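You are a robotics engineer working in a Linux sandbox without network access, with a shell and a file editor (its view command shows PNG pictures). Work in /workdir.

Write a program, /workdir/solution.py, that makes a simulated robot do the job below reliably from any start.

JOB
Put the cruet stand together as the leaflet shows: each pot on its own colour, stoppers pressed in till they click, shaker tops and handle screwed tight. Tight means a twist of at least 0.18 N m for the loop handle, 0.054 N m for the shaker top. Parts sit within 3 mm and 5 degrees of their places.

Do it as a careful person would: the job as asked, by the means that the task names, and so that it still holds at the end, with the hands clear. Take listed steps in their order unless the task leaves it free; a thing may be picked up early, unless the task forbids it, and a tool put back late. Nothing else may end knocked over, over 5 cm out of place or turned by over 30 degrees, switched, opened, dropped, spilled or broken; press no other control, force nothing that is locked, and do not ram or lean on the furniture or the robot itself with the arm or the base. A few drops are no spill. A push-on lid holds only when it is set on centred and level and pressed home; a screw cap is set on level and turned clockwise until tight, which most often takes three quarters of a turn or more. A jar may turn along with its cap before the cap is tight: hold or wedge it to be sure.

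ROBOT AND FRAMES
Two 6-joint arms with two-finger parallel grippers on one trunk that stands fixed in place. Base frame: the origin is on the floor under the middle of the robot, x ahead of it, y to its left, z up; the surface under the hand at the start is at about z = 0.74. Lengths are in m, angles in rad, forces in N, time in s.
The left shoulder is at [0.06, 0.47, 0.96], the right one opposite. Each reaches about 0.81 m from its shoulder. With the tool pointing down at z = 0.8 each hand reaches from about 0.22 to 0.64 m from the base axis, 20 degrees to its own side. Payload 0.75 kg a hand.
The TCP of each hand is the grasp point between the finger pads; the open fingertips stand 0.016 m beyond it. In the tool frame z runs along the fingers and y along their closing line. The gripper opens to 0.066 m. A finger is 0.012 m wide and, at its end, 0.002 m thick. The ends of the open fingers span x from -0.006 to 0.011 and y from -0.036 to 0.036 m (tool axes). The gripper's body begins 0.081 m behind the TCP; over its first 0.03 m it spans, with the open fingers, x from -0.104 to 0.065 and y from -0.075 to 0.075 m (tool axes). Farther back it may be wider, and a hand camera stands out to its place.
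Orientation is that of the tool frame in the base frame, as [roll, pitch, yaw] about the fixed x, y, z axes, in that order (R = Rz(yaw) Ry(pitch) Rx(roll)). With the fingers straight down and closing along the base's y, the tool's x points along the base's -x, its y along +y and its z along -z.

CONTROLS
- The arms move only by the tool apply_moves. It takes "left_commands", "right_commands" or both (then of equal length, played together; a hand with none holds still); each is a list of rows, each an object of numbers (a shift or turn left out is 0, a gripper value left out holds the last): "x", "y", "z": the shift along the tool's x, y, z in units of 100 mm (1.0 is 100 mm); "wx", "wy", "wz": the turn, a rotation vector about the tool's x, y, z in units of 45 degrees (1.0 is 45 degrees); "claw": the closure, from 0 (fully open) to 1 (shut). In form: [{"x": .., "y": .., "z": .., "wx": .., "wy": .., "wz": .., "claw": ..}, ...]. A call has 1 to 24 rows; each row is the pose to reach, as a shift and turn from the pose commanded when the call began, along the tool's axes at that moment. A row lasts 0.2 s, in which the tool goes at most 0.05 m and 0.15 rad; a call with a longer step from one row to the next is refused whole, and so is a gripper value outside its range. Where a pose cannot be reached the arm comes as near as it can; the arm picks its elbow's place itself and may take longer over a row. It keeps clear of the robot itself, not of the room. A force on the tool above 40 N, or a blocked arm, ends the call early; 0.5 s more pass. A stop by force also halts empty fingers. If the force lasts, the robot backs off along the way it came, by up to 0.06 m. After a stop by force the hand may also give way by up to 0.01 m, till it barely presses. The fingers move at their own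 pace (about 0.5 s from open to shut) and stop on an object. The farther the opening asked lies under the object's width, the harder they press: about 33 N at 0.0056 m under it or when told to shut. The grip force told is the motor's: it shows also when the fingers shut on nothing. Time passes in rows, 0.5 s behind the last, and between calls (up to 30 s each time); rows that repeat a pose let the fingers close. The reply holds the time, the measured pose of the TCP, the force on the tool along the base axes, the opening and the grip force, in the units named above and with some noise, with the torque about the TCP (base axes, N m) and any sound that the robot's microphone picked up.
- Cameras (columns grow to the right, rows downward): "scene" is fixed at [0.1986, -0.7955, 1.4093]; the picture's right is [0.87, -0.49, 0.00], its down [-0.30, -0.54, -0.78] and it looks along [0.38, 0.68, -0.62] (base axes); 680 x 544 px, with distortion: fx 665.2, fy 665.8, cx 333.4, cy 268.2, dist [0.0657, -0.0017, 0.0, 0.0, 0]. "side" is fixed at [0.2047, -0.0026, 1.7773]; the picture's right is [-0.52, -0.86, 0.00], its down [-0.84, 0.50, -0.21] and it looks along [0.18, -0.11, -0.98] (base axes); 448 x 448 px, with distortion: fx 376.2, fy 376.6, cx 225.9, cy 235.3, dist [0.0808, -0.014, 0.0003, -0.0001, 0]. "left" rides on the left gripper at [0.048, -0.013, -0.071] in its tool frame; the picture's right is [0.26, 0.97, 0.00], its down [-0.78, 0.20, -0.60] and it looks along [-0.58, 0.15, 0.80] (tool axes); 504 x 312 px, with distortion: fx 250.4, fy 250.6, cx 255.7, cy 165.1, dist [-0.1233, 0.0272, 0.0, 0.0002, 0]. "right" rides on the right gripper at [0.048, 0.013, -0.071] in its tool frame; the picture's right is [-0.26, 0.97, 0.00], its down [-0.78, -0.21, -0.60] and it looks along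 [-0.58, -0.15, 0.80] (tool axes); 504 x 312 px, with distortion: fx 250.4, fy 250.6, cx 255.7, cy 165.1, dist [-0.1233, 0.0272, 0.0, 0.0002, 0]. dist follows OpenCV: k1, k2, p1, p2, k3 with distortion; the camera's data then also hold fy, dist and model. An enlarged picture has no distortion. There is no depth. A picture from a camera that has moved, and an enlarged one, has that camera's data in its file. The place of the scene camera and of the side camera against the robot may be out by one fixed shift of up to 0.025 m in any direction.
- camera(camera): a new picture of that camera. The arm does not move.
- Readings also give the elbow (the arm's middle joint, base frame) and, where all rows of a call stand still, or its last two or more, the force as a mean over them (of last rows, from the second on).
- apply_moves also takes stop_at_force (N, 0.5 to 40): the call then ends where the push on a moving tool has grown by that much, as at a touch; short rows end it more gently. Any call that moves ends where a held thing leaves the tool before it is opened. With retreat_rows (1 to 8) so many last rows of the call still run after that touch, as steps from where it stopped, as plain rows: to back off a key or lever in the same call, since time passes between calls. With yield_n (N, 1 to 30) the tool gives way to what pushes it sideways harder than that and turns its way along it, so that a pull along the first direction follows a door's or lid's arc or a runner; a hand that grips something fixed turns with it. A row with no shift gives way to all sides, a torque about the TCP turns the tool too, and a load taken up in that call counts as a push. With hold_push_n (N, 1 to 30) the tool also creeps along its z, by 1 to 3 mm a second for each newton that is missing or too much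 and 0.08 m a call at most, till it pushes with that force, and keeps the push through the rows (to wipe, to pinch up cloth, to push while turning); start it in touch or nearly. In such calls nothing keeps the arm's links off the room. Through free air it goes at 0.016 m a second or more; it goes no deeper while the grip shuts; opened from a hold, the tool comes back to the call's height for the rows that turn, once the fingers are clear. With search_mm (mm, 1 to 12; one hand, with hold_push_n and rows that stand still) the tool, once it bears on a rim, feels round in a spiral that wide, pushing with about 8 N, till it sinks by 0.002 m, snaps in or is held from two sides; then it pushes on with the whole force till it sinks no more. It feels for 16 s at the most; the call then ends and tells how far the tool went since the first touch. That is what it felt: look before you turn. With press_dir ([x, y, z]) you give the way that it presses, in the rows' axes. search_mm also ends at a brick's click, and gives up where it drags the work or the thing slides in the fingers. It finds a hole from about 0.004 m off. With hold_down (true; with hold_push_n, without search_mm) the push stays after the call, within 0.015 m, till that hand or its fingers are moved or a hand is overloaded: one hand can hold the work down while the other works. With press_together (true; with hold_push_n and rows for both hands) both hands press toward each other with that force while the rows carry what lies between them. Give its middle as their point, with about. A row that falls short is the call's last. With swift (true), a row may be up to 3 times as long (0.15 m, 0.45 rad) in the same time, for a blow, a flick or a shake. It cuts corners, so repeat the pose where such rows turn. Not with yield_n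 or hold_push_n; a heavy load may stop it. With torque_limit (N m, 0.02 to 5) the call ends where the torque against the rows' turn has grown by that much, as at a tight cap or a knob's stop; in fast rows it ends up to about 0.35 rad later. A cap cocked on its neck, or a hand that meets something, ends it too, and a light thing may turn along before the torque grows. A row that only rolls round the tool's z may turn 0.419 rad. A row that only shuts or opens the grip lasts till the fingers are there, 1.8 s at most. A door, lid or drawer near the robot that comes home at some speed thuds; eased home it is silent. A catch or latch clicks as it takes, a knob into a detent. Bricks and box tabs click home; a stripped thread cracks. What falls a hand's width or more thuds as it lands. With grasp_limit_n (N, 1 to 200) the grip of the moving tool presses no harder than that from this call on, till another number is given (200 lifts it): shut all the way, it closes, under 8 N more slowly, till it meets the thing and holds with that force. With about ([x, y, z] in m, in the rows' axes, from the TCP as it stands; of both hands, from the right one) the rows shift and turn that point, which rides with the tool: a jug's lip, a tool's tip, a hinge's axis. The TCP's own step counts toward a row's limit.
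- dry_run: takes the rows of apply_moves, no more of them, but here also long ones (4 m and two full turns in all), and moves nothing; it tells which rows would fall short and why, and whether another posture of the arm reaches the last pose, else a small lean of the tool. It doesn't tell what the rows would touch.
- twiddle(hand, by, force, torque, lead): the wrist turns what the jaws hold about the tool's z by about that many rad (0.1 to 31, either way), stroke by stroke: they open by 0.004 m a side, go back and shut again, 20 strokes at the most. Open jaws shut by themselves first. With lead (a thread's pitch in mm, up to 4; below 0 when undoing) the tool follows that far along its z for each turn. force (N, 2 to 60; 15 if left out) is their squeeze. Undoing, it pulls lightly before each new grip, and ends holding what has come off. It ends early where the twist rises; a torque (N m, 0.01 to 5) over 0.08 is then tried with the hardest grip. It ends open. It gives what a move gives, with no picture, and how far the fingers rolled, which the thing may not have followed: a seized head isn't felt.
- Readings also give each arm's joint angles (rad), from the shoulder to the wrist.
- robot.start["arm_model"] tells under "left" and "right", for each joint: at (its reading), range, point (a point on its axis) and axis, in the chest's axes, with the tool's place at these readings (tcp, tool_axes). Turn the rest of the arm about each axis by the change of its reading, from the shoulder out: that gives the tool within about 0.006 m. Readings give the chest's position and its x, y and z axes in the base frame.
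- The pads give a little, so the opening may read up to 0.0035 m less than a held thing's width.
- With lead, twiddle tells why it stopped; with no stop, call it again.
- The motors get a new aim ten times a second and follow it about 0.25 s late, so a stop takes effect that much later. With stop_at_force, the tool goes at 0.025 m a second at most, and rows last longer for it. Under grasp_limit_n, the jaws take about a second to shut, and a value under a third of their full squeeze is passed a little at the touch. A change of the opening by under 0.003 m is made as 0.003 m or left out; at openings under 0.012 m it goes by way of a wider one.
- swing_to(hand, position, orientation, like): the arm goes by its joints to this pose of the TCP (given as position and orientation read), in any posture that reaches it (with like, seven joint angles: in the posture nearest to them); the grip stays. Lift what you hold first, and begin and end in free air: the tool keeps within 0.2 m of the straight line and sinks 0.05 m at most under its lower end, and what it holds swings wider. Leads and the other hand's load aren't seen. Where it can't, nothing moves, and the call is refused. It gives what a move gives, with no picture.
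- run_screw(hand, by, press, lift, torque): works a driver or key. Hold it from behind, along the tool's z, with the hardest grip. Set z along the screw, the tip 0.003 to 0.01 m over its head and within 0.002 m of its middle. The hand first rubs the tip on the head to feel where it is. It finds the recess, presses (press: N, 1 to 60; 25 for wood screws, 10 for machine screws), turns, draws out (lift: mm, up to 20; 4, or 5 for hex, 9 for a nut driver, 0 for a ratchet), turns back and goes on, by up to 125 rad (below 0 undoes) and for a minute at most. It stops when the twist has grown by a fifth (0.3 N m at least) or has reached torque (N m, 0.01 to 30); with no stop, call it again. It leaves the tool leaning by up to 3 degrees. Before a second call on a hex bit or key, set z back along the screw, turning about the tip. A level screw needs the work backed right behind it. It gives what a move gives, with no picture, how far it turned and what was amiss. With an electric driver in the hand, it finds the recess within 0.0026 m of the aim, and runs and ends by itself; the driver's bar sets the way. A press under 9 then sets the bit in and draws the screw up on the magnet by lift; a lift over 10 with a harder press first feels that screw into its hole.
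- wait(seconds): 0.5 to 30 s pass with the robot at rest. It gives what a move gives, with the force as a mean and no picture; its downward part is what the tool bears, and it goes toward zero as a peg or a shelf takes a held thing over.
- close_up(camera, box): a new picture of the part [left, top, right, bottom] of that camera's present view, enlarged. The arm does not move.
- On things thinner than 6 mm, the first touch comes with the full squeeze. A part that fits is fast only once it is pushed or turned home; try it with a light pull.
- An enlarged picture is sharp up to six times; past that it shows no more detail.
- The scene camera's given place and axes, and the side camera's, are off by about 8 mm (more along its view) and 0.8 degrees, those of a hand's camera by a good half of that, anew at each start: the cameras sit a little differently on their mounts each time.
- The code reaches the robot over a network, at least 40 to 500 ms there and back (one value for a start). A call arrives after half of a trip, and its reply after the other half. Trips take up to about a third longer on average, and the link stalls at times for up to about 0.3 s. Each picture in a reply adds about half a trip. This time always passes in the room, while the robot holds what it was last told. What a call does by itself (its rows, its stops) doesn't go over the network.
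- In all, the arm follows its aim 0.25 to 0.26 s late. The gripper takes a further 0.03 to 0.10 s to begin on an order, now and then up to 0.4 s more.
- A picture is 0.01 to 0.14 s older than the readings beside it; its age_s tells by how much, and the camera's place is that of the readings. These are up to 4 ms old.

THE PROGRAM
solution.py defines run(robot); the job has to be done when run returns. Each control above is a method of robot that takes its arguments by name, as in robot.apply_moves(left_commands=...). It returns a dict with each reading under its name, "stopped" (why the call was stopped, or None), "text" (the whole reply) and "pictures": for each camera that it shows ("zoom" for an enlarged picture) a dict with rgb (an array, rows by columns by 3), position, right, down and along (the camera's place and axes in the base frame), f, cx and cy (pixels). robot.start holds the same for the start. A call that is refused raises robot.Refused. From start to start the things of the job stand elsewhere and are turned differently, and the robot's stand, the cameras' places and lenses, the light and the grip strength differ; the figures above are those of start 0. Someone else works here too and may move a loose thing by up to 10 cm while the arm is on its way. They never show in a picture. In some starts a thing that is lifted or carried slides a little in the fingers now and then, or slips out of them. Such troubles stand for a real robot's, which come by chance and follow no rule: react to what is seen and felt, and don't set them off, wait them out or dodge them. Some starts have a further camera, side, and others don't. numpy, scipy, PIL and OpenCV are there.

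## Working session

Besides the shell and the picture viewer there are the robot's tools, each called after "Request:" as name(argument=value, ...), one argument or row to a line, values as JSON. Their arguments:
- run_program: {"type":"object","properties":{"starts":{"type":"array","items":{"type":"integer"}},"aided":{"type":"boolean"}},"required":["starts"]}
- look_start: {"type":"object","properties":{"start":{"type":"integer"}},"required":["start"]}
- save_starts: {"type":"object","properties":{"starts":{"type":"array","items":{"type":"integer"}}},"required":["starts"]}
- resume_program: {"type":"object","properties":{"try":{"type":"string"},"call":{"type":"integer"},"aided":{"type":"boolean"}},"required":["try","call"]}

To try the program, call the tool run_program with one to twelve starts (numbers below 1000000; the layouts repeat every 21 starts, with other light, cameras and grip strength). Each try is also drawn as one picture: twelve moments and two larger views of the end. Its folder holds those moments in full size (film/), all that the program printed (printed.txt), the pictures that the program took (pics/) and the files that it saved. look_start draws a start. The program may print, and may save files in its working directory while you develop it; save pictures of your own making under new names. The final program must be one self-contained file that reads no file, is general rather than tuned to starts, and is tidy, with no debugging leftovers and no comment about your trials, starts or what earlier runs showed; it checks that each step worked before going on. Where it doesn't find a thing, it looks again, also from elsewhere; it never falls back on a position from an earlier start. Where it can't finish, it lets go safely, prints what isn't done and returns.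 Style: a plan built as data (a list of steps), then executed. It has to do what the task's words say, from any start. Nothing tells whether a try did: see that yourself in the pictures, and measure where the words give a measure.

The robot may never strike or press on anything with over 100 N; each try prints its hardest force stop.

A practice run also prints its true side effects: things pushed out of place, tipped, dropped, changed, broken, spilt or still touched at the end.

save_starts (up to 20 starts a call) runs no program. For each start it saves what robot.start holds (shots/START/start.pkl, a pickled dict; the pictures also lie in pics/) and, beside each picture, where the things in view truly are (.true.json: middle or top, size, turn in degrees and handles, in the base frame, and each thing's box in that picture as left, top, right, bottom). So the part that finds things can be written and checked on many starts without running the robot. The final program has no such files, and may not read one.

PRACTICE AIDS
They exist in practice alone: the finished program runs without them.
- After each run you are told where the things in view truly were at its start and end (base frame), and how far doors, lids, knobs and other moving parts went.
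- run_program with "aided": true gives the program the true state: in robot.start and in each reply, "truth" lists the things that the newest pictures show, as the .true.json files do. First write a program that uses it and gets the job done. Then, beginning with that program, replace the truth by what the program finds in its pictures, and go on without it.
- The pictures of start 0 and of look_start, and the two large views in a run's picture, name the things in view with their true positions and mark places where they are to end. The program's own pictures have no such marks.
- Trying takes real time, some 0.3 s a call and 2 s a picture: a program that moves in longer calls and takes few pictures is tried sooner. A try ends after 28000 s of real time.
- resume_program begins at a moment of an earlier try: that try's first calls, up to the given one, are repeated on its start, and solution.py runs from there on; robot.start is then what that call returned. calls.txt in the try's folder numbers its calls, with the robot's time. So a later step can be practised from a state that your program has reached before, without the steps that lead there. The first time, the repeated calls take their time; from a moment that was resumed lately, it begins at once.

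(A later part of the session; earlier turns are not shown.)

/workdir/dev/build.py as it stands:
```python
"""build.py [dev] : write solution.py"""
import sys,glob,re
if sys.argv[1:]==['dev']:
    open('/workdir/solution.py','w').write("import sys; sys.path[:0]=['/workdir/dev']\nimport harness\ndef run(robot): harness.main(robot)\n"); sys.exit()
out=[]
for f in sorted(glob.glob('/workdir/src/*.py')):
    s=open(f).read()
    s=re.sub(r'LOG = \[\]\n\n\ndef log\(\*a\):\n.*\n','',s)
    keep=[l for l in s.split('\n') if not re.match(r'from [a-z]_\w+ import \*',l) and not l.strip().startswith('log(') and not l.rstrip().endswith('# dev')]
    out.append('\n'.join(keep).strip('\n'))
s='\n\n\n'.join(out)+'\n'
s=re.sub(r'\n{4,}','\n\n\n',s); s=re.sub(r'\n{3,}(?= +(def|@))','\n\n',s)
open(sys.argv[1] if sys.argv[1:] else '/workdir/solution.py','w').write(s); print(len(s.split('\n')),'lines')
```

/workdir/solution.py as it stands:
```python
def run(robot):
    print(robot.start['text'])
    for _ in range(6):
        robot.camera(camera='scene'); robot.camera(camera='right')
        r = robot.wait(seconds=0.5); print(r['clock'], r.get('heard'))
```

```bash
cd /workdir && cp tmp/final_032.py solution.py && python3 dev/build.py tmp/check_build.py && cmp tmp/check_build.py solution.py && echo identical && wc -l solution.py && python3 -m py_compile solution.py && echo compiled && ls
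```

```text
2342 lines
identical
2341 solution.py
compiled
__pycache__
dev
pics
runs
shots
solution.py
src
start0
tmp
```

```bash
cd /workdir && cat dev/ends.py && python3 dev/ends.py 033 && ls -la tmp/m.png
```

```text
"""ends.py RUN : last close pictures of each try -> tmp/m.png"""
import sys,glob,cv2,numpy as np
rows=[]
for d in sorted(glob.glob(f'/workdir/runs/{sys.argv[1]}_start*')):
    ims=[cv2.resize(cv2.imread(f),(378,234)) for f in sorted(glob.glob(d+'/pics/*.png'),key=lambda f:int(f.split('/')[-1].split('_')[0]))[-4:]]
    r=np.hstack(ims); cv2.putText(r,d.split('start')[-1],(4,20),0,.7,(0,255,255),2); rows.append(r)
cv2.imwrite('/workdir/tmp/m.png',np.vstack(rows))
-rw-r--r-- 1 agent agent 3300939 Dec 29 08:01 tmp/m.png
```

View /workdir/tmp/m.png

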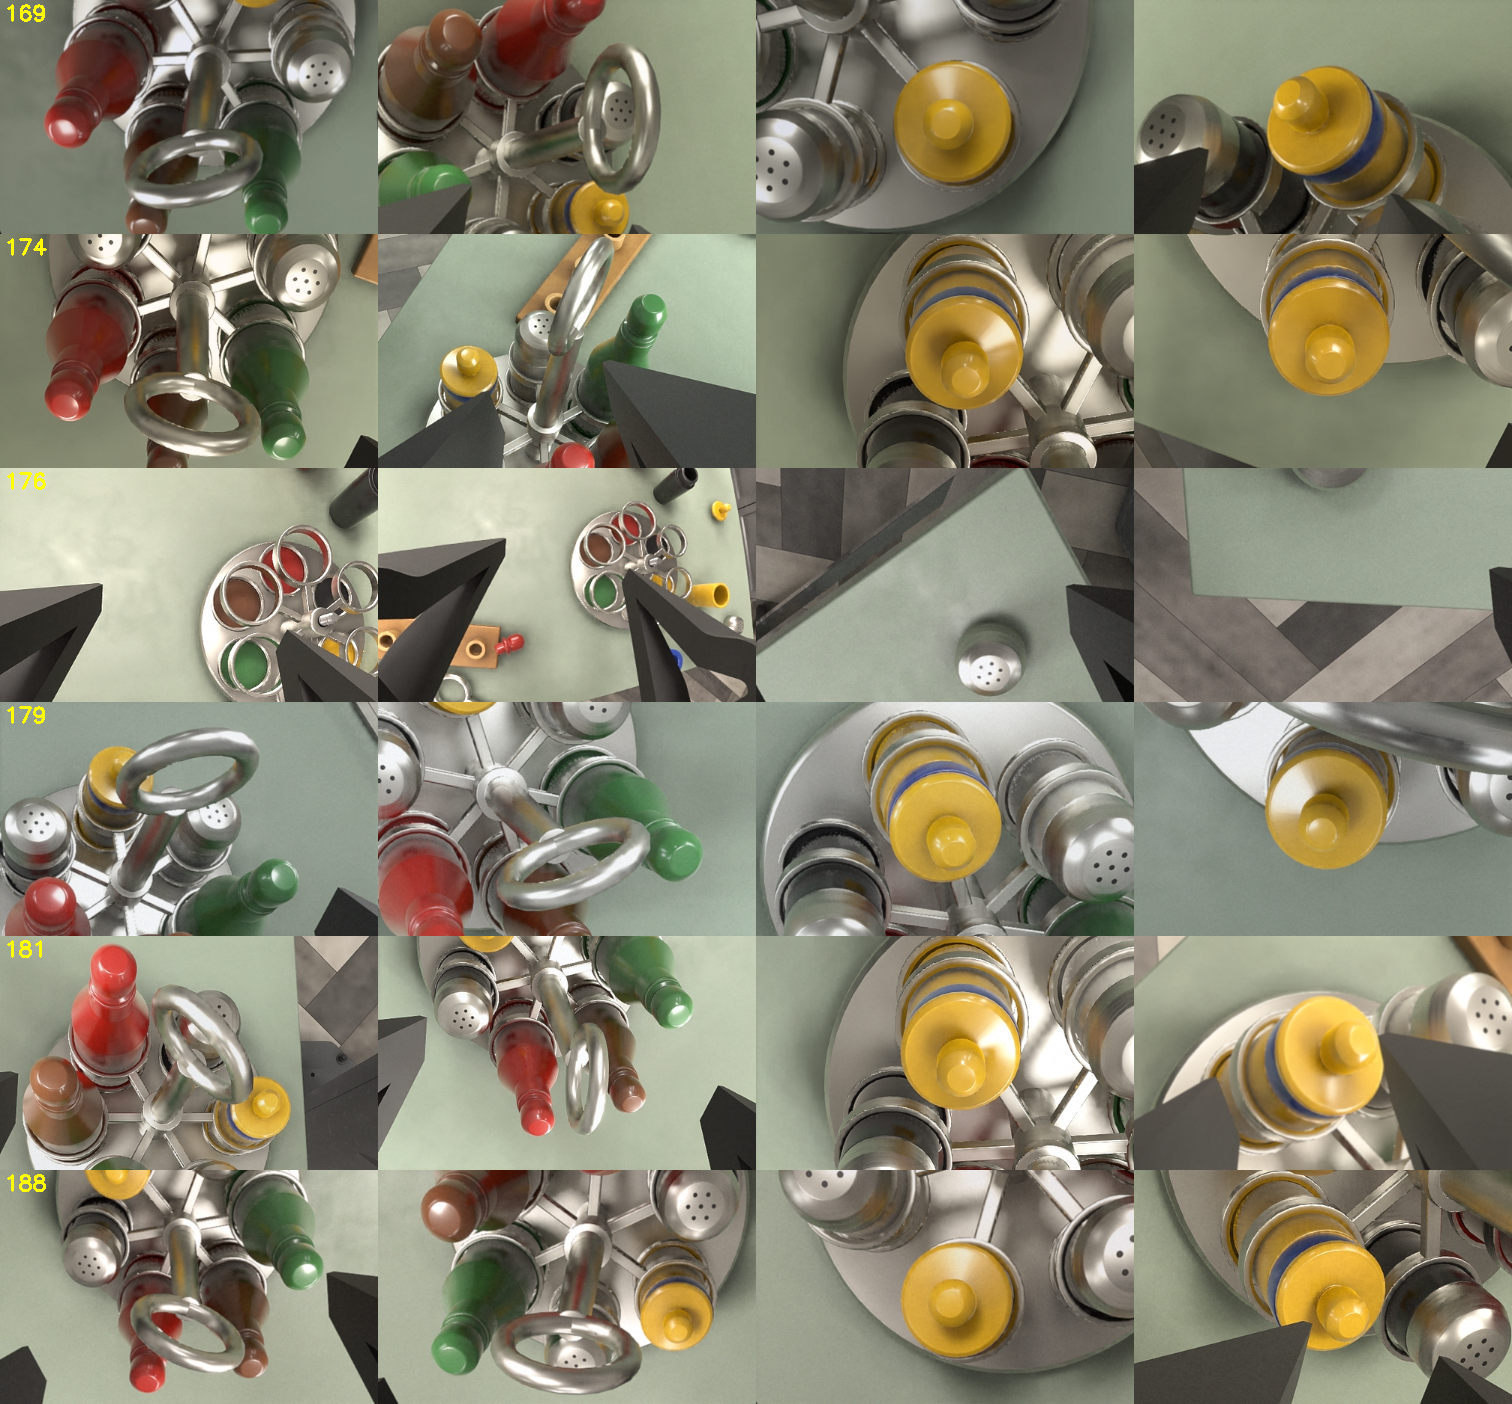

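```bash
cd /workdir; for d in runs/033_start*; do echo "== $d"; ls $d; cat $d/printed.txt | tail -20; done
```

```text
== runs/033_start169
calls.txt
film
film.png
pics
printed.txt
solution.py
At "fit collar": the right arm was held up on its way.
The cruet stand is put together.
== runs/033_start174
calls.txt
film
film.png
pics
printed.txt
solution.py
The cruet stand is put together.
== runs/033_start176
calls.txt
film
film.png
pics
printed.txt
solution.py
At "find base": the sauce stopper is nowhere to be seen.
At "station base": the salt shaker is not where it was expected.
At "fit oil cruet": the oil cruet is not where it was expected.
At "fit oil cruet": the oil cruet is nowhere to be seen.
At "fit oil cruet": the oil cruet is nowhere to be seen.
At "fit oil cruet": the oil cruet is nowhere to be seen.
At "fit oil cruet": the oil cruet is nowhere to be seen.
At "fit oil cruet": the oil cruet is nowhere to be seen.
At "fit oil cruet": the oil cruet is nowhere to be seen.
Stopped, because the oil cruet is nowhere to be seen. Not done: fit oil cruet, fit vinegar cruet, fit sauce cruet, fit oil stopper, click oil stopper, fit vinegar stopper, click vinegar stopper, fit sauce stopper, click sauce stopper, fit salt shaker, fit pepper shaker, fit first top, screw first top, fit second top, screw second top, fit crock, fit liner, fit lid, fit handle, screw handle, check lid.
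== runs/033_start179
calls.txt
film
film.png
pics
printed.txt
solution.py
At "fit pepper shaker": the pepper shaker is not where it was expected.
The cruet stand is put together.
== runs/033_start181
calls.txt
film
film.png
pics
printed.txt
solution.py
At "fit vinegar stopper": the vinegar stopper is not where it was expected.
The cruet stand is put together.
== runs/033_start188
calls.txt
film
film.png
pics
printed.txt
solution.py
The cruet stand is put together.
```

```bash
cd /workdir && wc -l src/*.py && cat src/b_arm.py
```

```text
   154 src/a_math.py
   193 src/b_arm.py
   187 src/c_shape.py
   370 src/d_view.py
   136 src/e_plan.py
   145 src/f_bench.py
   369 src/f_scout.py
   461 src/g_hands.py
   390 src/h_job.py
  2405 total
from a_math import *


# ---------------------------------------------------------------------- arms

# How far each joint gives way to a torque of 1 N m.
GIVE = np.array([0.3, 0.19, 0.28, 0.4, 0.4, 0]) * DEG


def camera_frame(picture):
    axes = np.stack([picture['right'], picture['down'], picture['along']], 1)
    return pose(picture['position'], Rotation.from_matrix(axes).as_rotvec())


class Arm:
    """One arm, driven in true joint angles, with its sag and joint play taken out of the commands."""

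    def __init__(self, robot, side):
        self.robot, self.side = robot, side
        # The offsets of the six joints, the shift of the shoulder, and the shift and turn of the camera.
        self.errors = np.zeros(15)
        self.slack, self.trim = np.zeros(6), np.zeros(6)
        self.read(robot.start)
        self.first_picture = robot.start['pictures'][side]
        self.told_mount = np.linalg.inv(forward(SHOULDER[side], self.reading)[0]) @ camera_frame(self.first_picture)
        self.sent, self.snaps, self.biases = self.reading, 0, []
        self.load = self.hold = self.pinch = self.grasp = self.source = None

    def read(self, reply):
        side = self.side
        T = pose(reply[side + '_position'], Rotation.from_euler('xyz', reply[side + '_orientation']).as_rotvec())
        self.reading = refine(SHOULDER[side], np.delete(reply[side + '_joint angles'], 2) * JOINT_SIGN[side], T)
        self.gap = reply[side + '_finger_gap']
        self.twist = reply[side + '_torque'][2]
        self.force = np.array(reply[side + '_force'])

    @property
    def offset(self):
        return self.errors[:6]

    @property
    def shoulder(self):
        return SHOULDER[self.side] + self.errors[6:9]

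    @property
    def bias(self):
        """As held things have shown it: how far the middle of the pads lies aside, and the camera ahead."""
        return np.clip(np.median(self.biases or [(0, 0)], 0), -3 * MM, 3 * MM)

    @property
    def mount(self):
        return self.told_mount @ nudge(self.errors[9:]) @ pose(self.bias[1] * EZ)

    @property
    def pads(self):
        return self.bias[0] * EY

    @property
    def q(self):
        return self.reading + self.offset

    @property
    def tool(self):
        return self.place(self.q)

    def place(self, q):
        return forward(self.shoulder, q)[0]

    def solve(self, T):
        return inverse(self.shoulder, T)

    def aim(self, q, slack):
        """The command under which the joints come to rest at the reading q."""
        wrist, tip = np.linalg.norm(forward(np.zeros(3), q)[2][4:, :2], axis=1)
        droop = 2.16 * wrist + 0.8 * tip - 0.28
        sag = np.array([0, droop, 0.58, 0, 1.5 * (tip - wrist), 0])
        play = np.array([0.27, 0.18 + 0.48 * droop, 0.38, 0.1, 0.06, 0.22])
        return q + (play * slack - sag) * DEG

    def call(self, name, **arguments):
        reply = getattr(self.robot, name)(**arguments)
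        self.read(reply)
        self.snaps += 'snap' in str(reply.get('heard'))
        log('    STOPPED', self.side, reply['stopped'], self.force) if reply['stopped'] else None
        log('    HEARD', reply.get('heard')) if reply.get('heard') else None
        if reply['stopped']:
            self.sent, self.slack, self.trim = self.reading, np.zeros(6), np.zeros(6)
        if self.load and self.gap < self.grasp.width - 5 * MM:
            thing, self.load = self.load, None
            thing.pose = self.tool @ self.hold
            raise Lost(thing)
        return reply

    def follow(self, path, step=0.04, claw=None, rest=0, pressed=False, strain=None, **options):
        """Go through these joint angles; returns why the robot stopped early, if it did.

        A pressed arm is held back by something, so its command is not where its readings suggest."""
        q, slack, legs = self.sent if pressed else self.reading, self.slack, []
        last = first = self.aim(q, slack)
        for goal in np.reshape(path, (-1, 6)) - self.offset:
            way = goal - q if strain is None else strain
            slack = np.where(np.abs(way) > 0.04 * DEG, np.sign(way), slack)
            line = self.place(np.linspace(q, goal, 9))
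            pace = np.linalg.norm(gap_between(line[:-1], line[1:]).reshape(-1, 2, 3), axis=2).max(0) * 8
            for between in np.linspace(q, goal, int(max(pace[0] / step, pace[1] / 0.135)) + 2)[1:]:
                command = self.aim(between, slack)
                hop = np.linalg.norm(gap_between(*self.place([last, command])).reshape(2, 3), axis=1)
                legs += [(c, slack) for c in np.linspace(last, command, int(max(hop / (0.049, 0.148))) + 2)[1:]]
                last = command
            q = goal
        legs, self.sent = legs + legs[-1:] * rest, q
        while legs:
            batch, legs = legs[:24], legs[24:]
            moves = gap_between(self.place(first), self.place([c for c, _ in batch]))
            first, self.slack = batch[-1]
            stopped = self.rows(moves, claw, **options)
            if stopped:
                return stopped
        return None

    def rows(self, moves, claw=None, **options):
        scaled = np.reshape(moves, (-1, 6)) / np.repeat([0.1, np.pi / 4], 3)
        rows = [dict(zip(('x', 'y', 'z', 'wx', 'wy', 'wz'), map(float, row))) for row in scaled]
        if claw is not None:
            rows = [dict(row, claw=float(claw)) for row in rows]
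        return self.call('apply_moves', **{self.side + '_commands': rows}, **options)['stopped']

    def line(self, goal, step=0.02, **options):
        """Straight to this pose of the tool."""
        start = self.place(self.sent + self.offset) if options.get('pressed') else self.tool
        way = gap_between(start, goal)
        count = int(max(np.linalg.norm(way[:3]) / step, np.linalg.norm(way[3:]) / 0.12)) + 1
        path = self.solve(start @ nudge(np.linspace(0, 1, count + 1)[1:, None] * way))
        return self.follow(np.unwrap(np.vstack([self.q, path]), axis=0)[1:], step * 1.2, **options)

    def settle(self, goal, point, within, tries=3):
        """Bring a point that rides with the tool over where it would be with the tool at goal.

        The big joints have much play, so the last millimetres are made up without turning them back."""
        point = np.append(point, 1)
        for _ in range(tries):
            now = self.tool
            miss, turn = ((goal - now) @ point)[:3], now[:3, :3] @ gap_between(now, goal)[3:]
            if np.linalg.norm(miss * (1, 1, 0.6)) > 3.5 * MM or np.linalg.norm(turn) > 1.6 * DEG:
                self.line(goal)
            elif np.linalg.norm(miss[:2]) > within:
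                _, axes, points = forward(self.shoulder, self.q)
                weights = 1 / np.r_[np.array([0.3, 0.3, 2]) * MM, [0.8 * DEG] * 3]
                J = np.hstack([np.cross(axes, (now @ point)[:3] - points), axes]) * weights
                for _ in range(3):
                    change = np.linalg.solve(J @ J.T + np.eye(6) / (1.2 * DEG) ** 2, J @ (np.r_[miss, turn] * weights))
                    J[:3] *= (change * self.slack >= 0)[:3, None]
                self.follow(self.q + 0.75 * change)
            else:
                break
        return ((goal - self.tool) @ point)[:3]

    def lift(self, height, step=0.02, **options):
        return self.line(raised(self.tool, height), step, **options)

    def roll(self, angle, pace, **options):
        """Turn the last joint alone; what the arm presses with stays on."""
        moves = np.linspace(0, angle, int(abs(angle) / pace) + 2)[1:, None] * np.eye(6)[5]
        stopped = self.rows(moves, **options)
        self.sent = np.append(self.sent[:5], self.reading[5])
        return stopped

    def idle_twist(self):
        """What the wrist's own friction reads as when it turns clockwise in free air."""
        twists = []
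        for _ in range(5):
            self.roll(5 * DEG, 0.1)
            twists.append(self.twist)
        return np.median(twists[1:])

    def press(self, goal, newtons):
        """Bear straight down with about this force, keeping the tool over goal and turned like it."""
        now = self.tool
        level = self.q + wrap(self.solve(raised(goal, now[2, 3] - goal[2, 3])) - self.q)
        _, axes, points = forward(self.shoulder, self.q)
        strain = GIVE * (np.cross(axes, now[:3, 3] - points) @ (-newtons * EZ))
        self.trim += 0.6 * (level - self.q)
        return self.follow(level + strain + self.trim, 0.006, pressed=True, strain=strain)

    def relax(self):
        """Stop pressing: bring the command back to where the arm is."""
        way = gap_between(*self.place([self.aim(self.sent, self.slack), self.aim(self.reading, 0)]))
        self.sent, self.slack, self.trim = self.reading, np.zeros(6), np.zeros(6)
        count = int(max(np.linalg.norm(way.reshape(2, 3), axis=1) / (0.045, 0.14))) + 1
        self.rows(np.linspace(0, 1, count + 1)[1:, None] * way)

    def jaws(self, gap, **options):
        self.rows(np.zeros(6), np.clip(1 - gap / 0.066, 0, 1), **options)
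```

```bash
cd /workdir && wc -l runs/033_start169/calls.txt && head -c 1500 runs/033_start169/calls.txt && echo ... && grep -n -i -E "stop|block|short|refus" runs/033_start169/calls.txt | cut -c1-200 | head -20
```

```text
1338 runs/033_start169/calls.txt
1 0.8 s apply_moves
2 1.6 s apply_moves
3 5.6 s apply_moves
4 6.4 s apply_moves
5 7.2 s apply_moves
6 9.4 s apply_moves
7 10.8 s apply_moves
8 11.9 s wait
9 12.0 s camera
10 12.2 s close_up
11 12.3 s close_up
12 14.9 s apply_moves
13 16.0 s wait
14 16.1 s camera
15 16.3 s close_up
16 16.6 s close_up
17 19.9 s apply_moves
18 21.0 s wait
19 21.1 s camera
20 21.2 s close_up
21 21.3 s close_up
22 24.0 s apply_moves
23 25.1 s wait
24 25.2 s camera
25 25.3 s close_up
26 25.5 s close_up
27 27.6 s apply_moves
28 28.7 s wait
29 28.8 s camera
30 28.9 s close_up
31 29.0 s close_up
32 32.5 s apply_moves
33 33.9 s apply_moves
34 35.0 s wait
35 35.1 s camera
36 35.2 s close_up
37 35.4 s close_up
38 38.2 s apply_moves
39 39.3 s wait
40 39.6 s camera
41 39.8 s close_up
42 39.9 s close_up
43 43.2 s apply_moves
44 44.3 s wait
45 44.4 s camera
46 44.6 s close_up
47 44.8 s close_up
48 47.4 s apply_moves
49 48.5 s wait
50 48.6 s camera
51 48.8 s close_up
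52 48.9 s close_up
53 51.1 s apply_moves
54 52.2 s wait
55 52.3 s camera
56 52.4 s close_up
57 52.6 s close_up
58 56.0 s apply_moves
59 62.4 s apply_moves
60 63.3 s apply_moves
61 64.3 s wait
62 64.5 s camera
63 65.7 s wait
64 65.9 s close_up
65 68.3 s apply_moves
66 69.4 s wait
67 69.5 s close_up
68 71.9 s apply_moves
69 73.0 s wait
70 73.1 s close_up
71 77.8 s apply_moves
72 78.9 s wait
73 79.0 s close_up
74 83.3 s apply_moves
75 84.4 s wait
76 84.5 s close_up
77 87.2 s apply_moves
78 88.4 s wait
79 88.5 s close_up
80 94.0 s apply_moves
81 95.6...
```

```bash
cd /workdir && cat src/a_math.py src/e_plan.py src/f_bench.py
```

```text
"""Puts the cruet stand together, part by part, in the leaflet's order.

The hand cameras do all the seeing. Each part is known by its shape and colour, and its outline is fitted to the
edges in the pictures; pictures of the base from several postures first give the errors of both arms. PLAN, near
the end, lists the steps. Every step checks its result, and a step that fails is made good and tried again.
"""
import collections
import copy
import functools

import cv2
import numpy as np
from scipy import ndimage
from scipy.spatial import ConvexHull
from scipy.spatial.transform import Rotation

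MM = 0.001
DEG = np.pi / 180
TABLE = 0.74
EY, EZ = np.eye(3)[1:]
AZIMUTHS = np.arange(36) * 10 * DEG


LOG = []


def log(*a):
    for sink in LOG: sink(*a)


class Trouble(Exception):
    """A step did not work out; the text says what was seen or felt."""


class Lost(Trouble):
    """A thing has been moved, has slipped, or was mistaken; it has to be found again."""

    def __init__(self, thing):
        super().__init__('the %s is not where it was expected' % thing.name)
        self.thing = thing


# ------------------------------------------------------------------ geometry

def unit(v):
    v = np.asarray(v, float)
    return v / (np.linalg.norm(v, axis=-1, keepdims=True) + 1e-12)


def wrap(angle):
    return (angle + np.pi) % (2 * np.pi) - np.pi


def pose(shift=(0, 0, 0), turn=(0, 0, 0)):
    """4 x 4 transform(s) from shift(s) and rotation vector(s)."""
    shift, turn = np.broadcast_arrays(np.asarray(shift, float), np.asarray(turn, float))
    T = np.zeros(shift.shape[:-1] + (4, 4))
    T[..., :3, :3] = Rotation.from_rotvec(np.array(turn).reshape(-1, 3)).as_matrix().reshape(T[..., :3, :3].shape)
    T[..., :3, 3] = shift
    T[..., 3, 3] = 1
    return T


def spin(axis, angle):
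    return pose(turn=np.asarray(angle, float)[..., None] * axis)


def nudge(six):
    return pose(six[..., :3], six[..., 3:])


def gap_between(A, B):
    """Shift and rotation vector that lead from A to B, in A's axes."""
    D = np.linalg.inv(A) @ B
    turn = Rotation.from_matrix(D[..., :3, :3].reshape(-1, 3, 3)).as_rotvec()
    return np.concatenate([D[..., :3, 3], turn.reshape(D.shape[:-2] + (3,))], -1)


def carry(T, points):
    return points @ np.swapaxes(T[..., :3, :3], -1, -2) + T[..., None, :3, 3]


def raised(T, height):
    return pose(np.asarray(height, float)[..., None] * EZ) @ T


def heading(v):
    return np.arctan2(v[..., 1], v[..., 0])


def lean(T):
    return np.arccos(np.clip(T[..., 2, 2], -1, 1))


def plumb(T, point, height):
    """T stood upright at this height, with a point of it kept over the same spot."""
    return pose((*carry(T, point[None])[0, :2], height), EZ * heading(T[:3, 0]))


def leeway(T, frame, shifts, turns):
    """Covariance of a nudge of T, from spreads along (mm) and about (degrees) the axes of frame."""
    effect = gap_between(T, frame @ nudge(np.eye(6) * 1e-4) @ np.linalg.inv(frame) @ T) / 1e-4
    spread = np.r_[np.broadcast_to(shifts, 3) * MM, np.broadcast_to(turns, 3) * DEG]
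    return effect.T * spread ** 2 @ effect


def tool_pose(point, azimuth, tilt=0.0, roll=0.0):
    """Fingers down, swung by tilt toward azimuth; with no roll the camera is on the trailing side."""
    return pose(point) @ spin(EZ, azimuth) @ spin(EY, np.pi - np.asarray(tilt)) @ spin(EZ, roll)


# ---------------------------------------------------------------- kinematics

SHOULDER = {'left': np.array([0.06, 0.47, 0.96]), 'right': np.array([0.06, -0.47, 0.96])}
JOINT_SIGN = {'left': np.array([-1, 1, 1, -1, 1, -1]), 'right': np.ones(6)}
UPPER_ARM, ELBOW_CRANK, FOREARM, HAND = 0.30585, 0.19595, 0.3, 0.1997
JOINT_LOW = np.array([-2.0, -1.6, 0.2, -2.8, -1.7, -2.82])
JOINT_HIGH = np.array([2.0, 1.22, 2.55, 2.8, 2.05, 2.82])


def forward(shoulder, q):
    """Tool pose, and each joint's axis and a point on it."""
    q = np.asarray(q, float)
    waist = pose(shoulder, q[..., :1] * EZ)
    upper = waist @ spin(EY, q[..., 1] + ELBOW_CRANK)
    elbow = upper @ pose(UPPER_ARM * EZ, (q[..., 2:3] - ELBOW_CRANK) * EY)
    forearm = elbow @ pose(FOREARM * EZ, q[..., 3:4] * EZ)
    wrist = forearm @ spin(EY, q[..., 4])
    tool = wrist @ pose(HAND * EZ, q[..., 5:] * EZ)
    links = (waist, 2), (upper, 1), (elbow, 1), (forearm, 2), (wrist, 1), (tool, 2)
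    return tool, np.stack([T[..., :3, k] for T, k in links], -2), np.stack([T[..., :3, 3] for T, _ in links], -2)


def refine(shoulder, q, T):
    """Rounded joint readings, sharpened by the tool pose T that was read with them."""
    tool, axes, points = forward(shoulder, q)
    J = np.hstack([np.cross(axes, tool[:3, 3] - points), axes])
    miss = (gap_between(tool, T).reshape(2, 3) @ tool[:3, :3].T).ravel()
    weighted = J * np.repeat([100, 3], 3)
    return q + np.linalg.solve(weighted @ J.T + 0.5 * np.eye(6), weighted @ miss)


def inverse(shoulder, T):
    """Joint angles with the elbow up and the wrist bent forward; the elbow reads 0 where T is too far."""
    w = T[..., :3, 3] - HAND * T[..., :3, 2] - shoulder
    cosine = ((w * w).sum(-1) - UPPER_ARM ** 2 - FOREARM ** 2) / (2 * UPPER_ARM * FOREARM)
    bend = np.arccos(np.clip(cosine, -1, 1))
    waist = heading(w)
    upper = (np.arctan2(np.hypot(w[..., 0], w[..., 1]), w[..., 2])
             - np.arctan2(FOREARM * np.sin(bend), UPPER_ARM + FOREARM * np.cos(bend)))
    M = spin(EY, -upper - bend) @ spin(EZ, -waist) @ T
    return np.stack([waist, upper - ELBOW_CRANK, np.where(cosine < 1, bend + ELBOW_CRANK, 0),
                     np.arctan2(M[..., 1, 2], M[..., 0, 2]), np.arccos(np.clip(M[..., 2, 2], -1, 1)),
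                     np.arctan2(M[..., 2, 1], -M[..., 2, 0])], -1)
from d_view import *


# ------------------------------------------------------------------ planning

class Thing:
    """A part of the kit or of its surroundings; pose is None while it is not known where it is."""

    def __init__(self, name, kind, colour):
        self.name, self.kind, self.colour, self.shape = name, kind, colour, SHAPES[kind]
        self.pose = None
        self.doubtful = self.strayed = self.stuck = self.fitted = self.fast = False
        self.host = self.guide = self.socket = self.entry = None

    @property
    def seat(self):
        """Where the thing belongs on its host."""
        return self.host.pose @ pose(self.socket)

    @property
    def mouth(self):
        """Where the thing is when, on its way down, it first meets its guide."""
        return self.guide.pose @ pose((*self.socket[:2], self.entry + (self.seat - self.guide.pose)[2, 3]))

    @property
    def middle(self):
        return carry(self.pose, self.shape.middle[None])[0]

    @property
    def skin(self):
        return carry(self.pose, self.shape.skin)


def block(xs, ys, zs):
    return np.stack(np.meshgrid(xs, ys, zs), -1).reshape(-1, 3) * MM


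BODY_SKIN = np.vstack([block((-19, 19), np.linspace(-75, 75, 9), (-76, -110)),
                       block((0,), np.linspace(-66, 66, 8), (-76,)),
                       block((38, 62), (-22, 0, 22), (-68, -100)),
                       block((-104, -83, -62, -41), (-24, 0, 24), (-81,)),
                       block((-104,), (-24, 24), (-105, -130)),
                       block((-40, 40), (-40, 40), (-135, -170, -210))])
# The robot's own trunk, and the plinth under it, whose straight front is taken as part of a very wide circle.
ROBOT = np.array([rod((0, 0, 0), (0, 0, 1500), 150), rod((-20000, 0, 0), (-20000, 0, 845), 20188)])


def hand_skin(gap):
    """Points on the gripper, and the distance that each is to keep."""
    finger = FINGER_SKIN + (0, gap / 2, 0)
    points = np.vstack([finger, finger * (1, -1, 1), BODY_SKIN])
    return points, np.interp(points[:, 2], (-0.1, -0.06, 0.01), (0.008, 0.002, 0))


def solids_of(shape, T):
    return np.hstack([carry(T, shape.solids[:, :3]), shape.solids[:, 3:6] @ T[:3, :3].T, shape.solids[:, 6:]])


def room(points, keep, solids, horizon=0.04):
    """For each set of points (sets x points x 3), how far it stays from the solids, up to horizon."""
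    flat = points.reshape(-1, 3)
    free = np.full(len(flat), horizon)
    for start, axis, (r0, z0, dr, dz) in zip(solids[:, :3], solids[:, 3:6], solids[:, 6:]):
        middle, extent = start + axis * (z0 + dz / 2), np.abs(axis) * dz / 2 + max(r0, r0 + dr) + horizon
        near = np.flatnonzero(np.abs(flat[:, 0] - middle[0]) < extent[0])
        near = near[(np.abs(flat[near, 1:] - middle[1:]) < extent[1:]).all(1)]
        if len(near):
            away = flat[near] - middle
            z = away @ axis
            side = np.sqrt(np.abs((away * away).sum(1) - z * z)) - r0 - dr * np.clip(z / dz + 0.5, 0, 1)
            end = np.abs(z) - dz / 2
            distance = np.where((side > 0) & (end > 0), np.hypot(side, end), np.maximum(side, end))
            free[near] = np.minimum(free[near], distance)
    return (free.reshape(points.shape[:-1]) - keep).min(-1)


def ease(q):
    """How far the joints are from their limits, from a stretched elbow and from a straight wrist."""
    limits = np.minimum(q - JOINT_LOW, JOINT_HIGH - q).min(-1)
    return np.minimum(limits, np.minimum(q[..., 2] - 0.45, q[..., 4] - 0.2))


class Space:
    """What a hand keeps clear of: solids, a ground that rises where nothing is known, and poses that have failed."""

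    def __init__(self, solids, ground, shunned):
        self.solids, self.ground, self.shunned = np.vstack([ROBOT, solids]), ground, shunned

    def headroom(self, points, keep):
        return (points[..., 2] - self.ground(points) - keep).min(-1)


def burden(arm, tools, gap, space, rise=0.03, caution=2):
    """Cost of standing at each of these tool poses; infinite where the arm cannot or the hand would touch."""
    q = arm.solve(tools)
    margin = np.minimum(ease(q), ease(arm.solve(raised(tools, rise))))
    cost = np.full(margin.shape, np.inf)
    able = margin > 0
    skin, keep = hand_skin(gap)
    able[able] = space.headroom(carry(tools[able], skin), caution * keep) > 0.8 * MM
    able[able] = room(carry(tools[able], BODY_SKIN - 0.03 * EZ), 0.008, ROBOT) > 0
    clearance = room(carry(tools[able], skin), keep, space.solids, 0.025)
    cost[able] = np.where(clearance > 0, 3 * np.exp(-margin[able] / 0.15) + 3 * np.exp(-np.abs(clearance) / 0.003)
                          + 0.05 * q[able][..., 3] ** 2 + 0.02 * q[able][..., 5] ** 2, np.inf)
    for failed in space.shunned if able.any() else ():
        cost[able] += 5 * np.exp(-((gap_between(failed, tools[able]) / np.repeat([0.03, 0.6], 3)) ** 2).sum(-1))
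    return cost


def route(arm, start, goal, space, load):
    """Joint angles that lead from start to goal, up, over and down again."""
    skin, keep = hand_skin(arm.gap)
    skin, keep = np.vstack([skin, load]), np.r_[keep, np.zeros(len(load))]

    def clearance(points):
        return np.minimum(room(points, keep, space.solids), space.headroom(points, keep))

    def ladder(q):
        rungs = [q]
        for above in arm.solve(raised(arm.place(q), np.arange(1, 6) * 0.028)):
            if ease(above) < -0.05 or np.abs(above - rungs[-1]).max() > 0.5:
                break
            rungs.append(above)
        return rungs + [rungs[-1] - (0, 0.1 * k, 0, 0, 0, 0) for k in range(1, 8)]

    up, down = ladder(start), ladder(goal)
    for i, j in sorted(np.ndindex(len(up), len(down)), key=lambda pair: sum(pair) + 0.2 * abs(pair[0] - pair[1])):
        ends = carry(arm.place([up[i], down[j]]), skin)
        length = max(np.linalg.norm(ends[1] - ends[0], axis=1).max(), 0.15 * np.abs(up[i] - down[j]).max())
        if ends[..., 2].min() < TABLE + min(0.115, 0.6 * length) or clearance(ends).min() <= 0:
            continue
        share = np.linspace(0, 1, int(length / 0.012) + 3)
        wanted = np.minimum(0.022, (clearance(ends) + 0.5 * length * np.stack([share, 1 - share], 1)).min(1) - 2 * MM)
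        if (clearance(carry(arm.place(up[i] + share[:, None] * (down[j] - up[i])), skin)) > wanted).all():
            return np.array(up[1:i + 1] + down[j::-1])
    raise Trouble('there is no free way for the %s arm' % arm.side)
from e_plan import *

# ----------------------------------------------------------------- the bench

# The name, kind and colour of each thing.
KIT = (('base', 'base', 'metal'), ('collar', 'collar', 'metal'), ('gallery', 'gallery', 'metal'),
       ('oil cruet', 'cruet', 'green'), ('vinegar cruet', 'cruet', 'brown'), ('sauce cruet', 'cruet', 'red'),
       ('oil stopper', 'stopper', 'green'), ('vinegar stopper', 'stopper', 'brown'),
       ('sauce stopper', 'stopper', 'red'), ('salt shaker', 'shaker', 'white'), ('pepper shaker', 'shaker', 'black'),
       ('first top', 'top', 'metal'), ('second top', 'top', 'metal'), ('crock', 'crock', 'yellow'),
       ('liner', 'liner', 'blue'), ('lid', 'lid', 'yellow'), ('handle', 'handle', 'metal'), ('rest', 'rest', 'wood'))
PARKED = (0.25, -15, 1.08, 0, 0)
OPEN = 0.066


def station(arm, distance, azimuth, height, tilt, roll):
    """Joint angles for a tool pose given around the shoulder, in degrees and mirrored for the left arm."""
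    mirror = 1 if arm.side == 'right' else -1
    azimuth = mirror * azimuth * DEG
    point = SHOULDER[arm.side] * (1, 1, 0) + (distance * np.cos(azimuth), distance * np.sin(azimuth), height)
    return arm.solve(tool_pose(point, azimuth, tilt * DEG, mirror * roll * DEG))


def hull_of(points):
    """The sides of an outline round the points: outward normals, and how far out each side lies."""
    normals = spin(EZ, np.arange(24) * np.pi / 12)[:, :2, 0]
    return normals, (points @ normals.T).max(0)


def outside(hull, points):
    return (points[..., :2] @ hull[0].T - hull[1]).max(-1)


class Bench:
    """The arms, what is known of the things on the table, and the ways to look at them."""

    def __init__(self, robot):
        self.robot = robot
        self.arms = [Arm(robot, side) for side in SHOULDER]
        self.things = {name: Thing(name, kind, colour) for name, kind, colour in KIT}
        self.base = self.things['base']
        self.dice, self.failures, self.attempt, self.shunned = np.random.default_rng(0), 0, np.eye(4), []
        self.forget()

    def forget(self):
        self.rig, self.back = Rig(self.arms), 0.8
        self.field = self.spread = self.court = None
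        for thing in self.things.values():
            thing.pose = None
        for arm in self.arms:
            arm.errors = np.zeros(15)

    def missing(self):
        return [thing for thing in self.things.values() if thing.pose is None]

    def standing(self, *skip):
        held = [arm.load for arm in self.arms]
        return [t for t in self.things.values() if t.pose is not None and t not in skip and t not in held]

    def solids(self, *skip):
        return np.vstack([np.zeros((0, 10))] + [solids_of(t.shape, t.pose) for t in self.standing(*skip)])

    def space(self, *skip):
        return Space(self.solids(*skip), self.ground, self.shunned)

    def fence(self):
        """Take the patch that the kit is spread over as the only part of the table that is known to be clear."""
        self.field = hull_of(np.array([thing.middle[:2] for thing in self.standing()]))
        self.spread = np.vstack([thing.skin for thing in self.standing()])
        self.widen()

    def widen(self):
        """Let the hands come down over that patch, and also wherever a thing has rolled to."""
        points = np.vstack([self.spread] + [thing.skin for thing in self.standing()])[:, :2]
        self.court, self.back = hull_of(np.vstack([points, points * (0, 1)])), points[:, 0].max()

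    def table(self, radius):
        """Places on the table where a disc of this radius lies within the patch."""
        places = block(np.arange(250, 750, 12), np.arange(-700, 700, 12), (1000 * TABLE,))
        return places[outside(self.field, places) < -radius]

    def ground(self, points):
        beyond = 0.13 if self.court is None else outside(self.court, points)
        unknown = max([0] + [2 * thing.shape.middle[2] + 0.005 for thing in self.missing() if thing.kind != 'handle'])
        wall = np.clip(2.5 * (points[..., 0] - self.back - 0.03), 0, 0.35)
        return TABLE + np.maximum(np.clip(1.2 * (beyond - 0.03), unknown, 0.15), wall)

    def others(self, arm, *skip):
        shown = [(t.shape, t.pose) for t in self.standing(*skip)]
        return shown + ([(arm.load.shape, arm.tool @ arm.hold)] if arm and arm.load and arm.load not in skip else [])

    def way(self, arm, goal):
        space, load = self.space(), carry(arm.hold, arm.load.shape.skin) if arm.load else np.zeros((0, 3))
        try:
            return route(arm, arm.q, goal, space, load)
        except Trouble:
            via = station(arm, *PARKED)
            return np.vstack([route(arm, arm.q, via, space, load), route(arm, via, goal, space, load)])

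    def go(self, arm, goal):
        stopped = arm.follow(self.way(arm, goal))
        if stopped or np.linalg.norm((arm.tool - arm.place(goal))[:3, 3]) > 0.024:
            raise Trouble('the %s arm was held up on its way' % arm.side)

    def park(self, arm):
        goal = station(arm, *PARKED)
        if np.abs(goal - arm.q).max() > 0.15:
            self.go(arm, goal)

    def make_way(self, arm):
        for other in self.arms:
            if other is not arm:
                self.park(other)

    def note(self, view, thing, T, shape, **more):  # dev
        self.robot.note('fit', name=thing.name, pose=T, errors=view.arm.errors.copy(), q=view.reading, gap=view.gap, side=view.arm.side, others=[(t.kind, t.pose) for t in self.standing(thing)], shiny=shape.shiny, pic=view.number, told=view.arm.told_mount, **more)  # dev

    def wide(self, arm):
        arm.call('wait', seconds=0.5)
        return View(self.robot.camera(camera=arm.side)['pictures'][arm.side], arm)

    def zoom(self, arm, box):
        return View(self.robot.close_up(camera=arm.side, box=[int(edge) for edge in box])['pictures']['zoom'], arm)

    def photo(self, arm, points, border=0.0):
        """An enlarged picture that takes in these points."""
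        arm.call('wait', seconds=0.5)
        lens = View(arm.first_picture, arm, arm.reading)
        uv, pad = lens.project(points), border / lens.pixel(points.mean(0)) + 3
        low, high = np.clip(uv.min(0) - pad, 0, lens.size), np.clip(uv.max(0) + pad, 0, lens.size)
        half = np.maximum((high - low) / 2, 24)
        middle = np.clip((low + high) / 2, half, lens.size - half)
        return self.zoom(arm, np.round(np.r_[middle - half, middle + half]))

    def viewpoints(self, arm, point, distance, count=1500):
        """Joint angles from which the camera has the point in free sight, and what each costs."""
        draw = self.dice.uniform
        tools = tool_pose(np.zeros((count, 3)), heading(point - arm.shoulder) + draw(-1.3, 1.3, count),
                          draw(0, 1, count) ** 2, draw(-np.pi, np.pi, count))
        sight = arm.mount[:3, :3] @ unit((0, -0.26, 1))
        aim = arm.mount[:3, 3] + sight * draw(0.9, 1.15, (count, 1)) * distance
        tools[:, :3, 3] = point - np.einsum('nij,nj->ni', tools[:, :3, :3], aim)
        tools = tools[(tools[:, :3, :3] @ sight)[:, 2] < -0.55]
        cost = burden(arm, raised(tools, -0.02), arm.gap + 0.02, self.space(), 0.02)
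        return arm.solve(tools[np.isfinite(cost)]), cost[np.isfinite(cost)]
```

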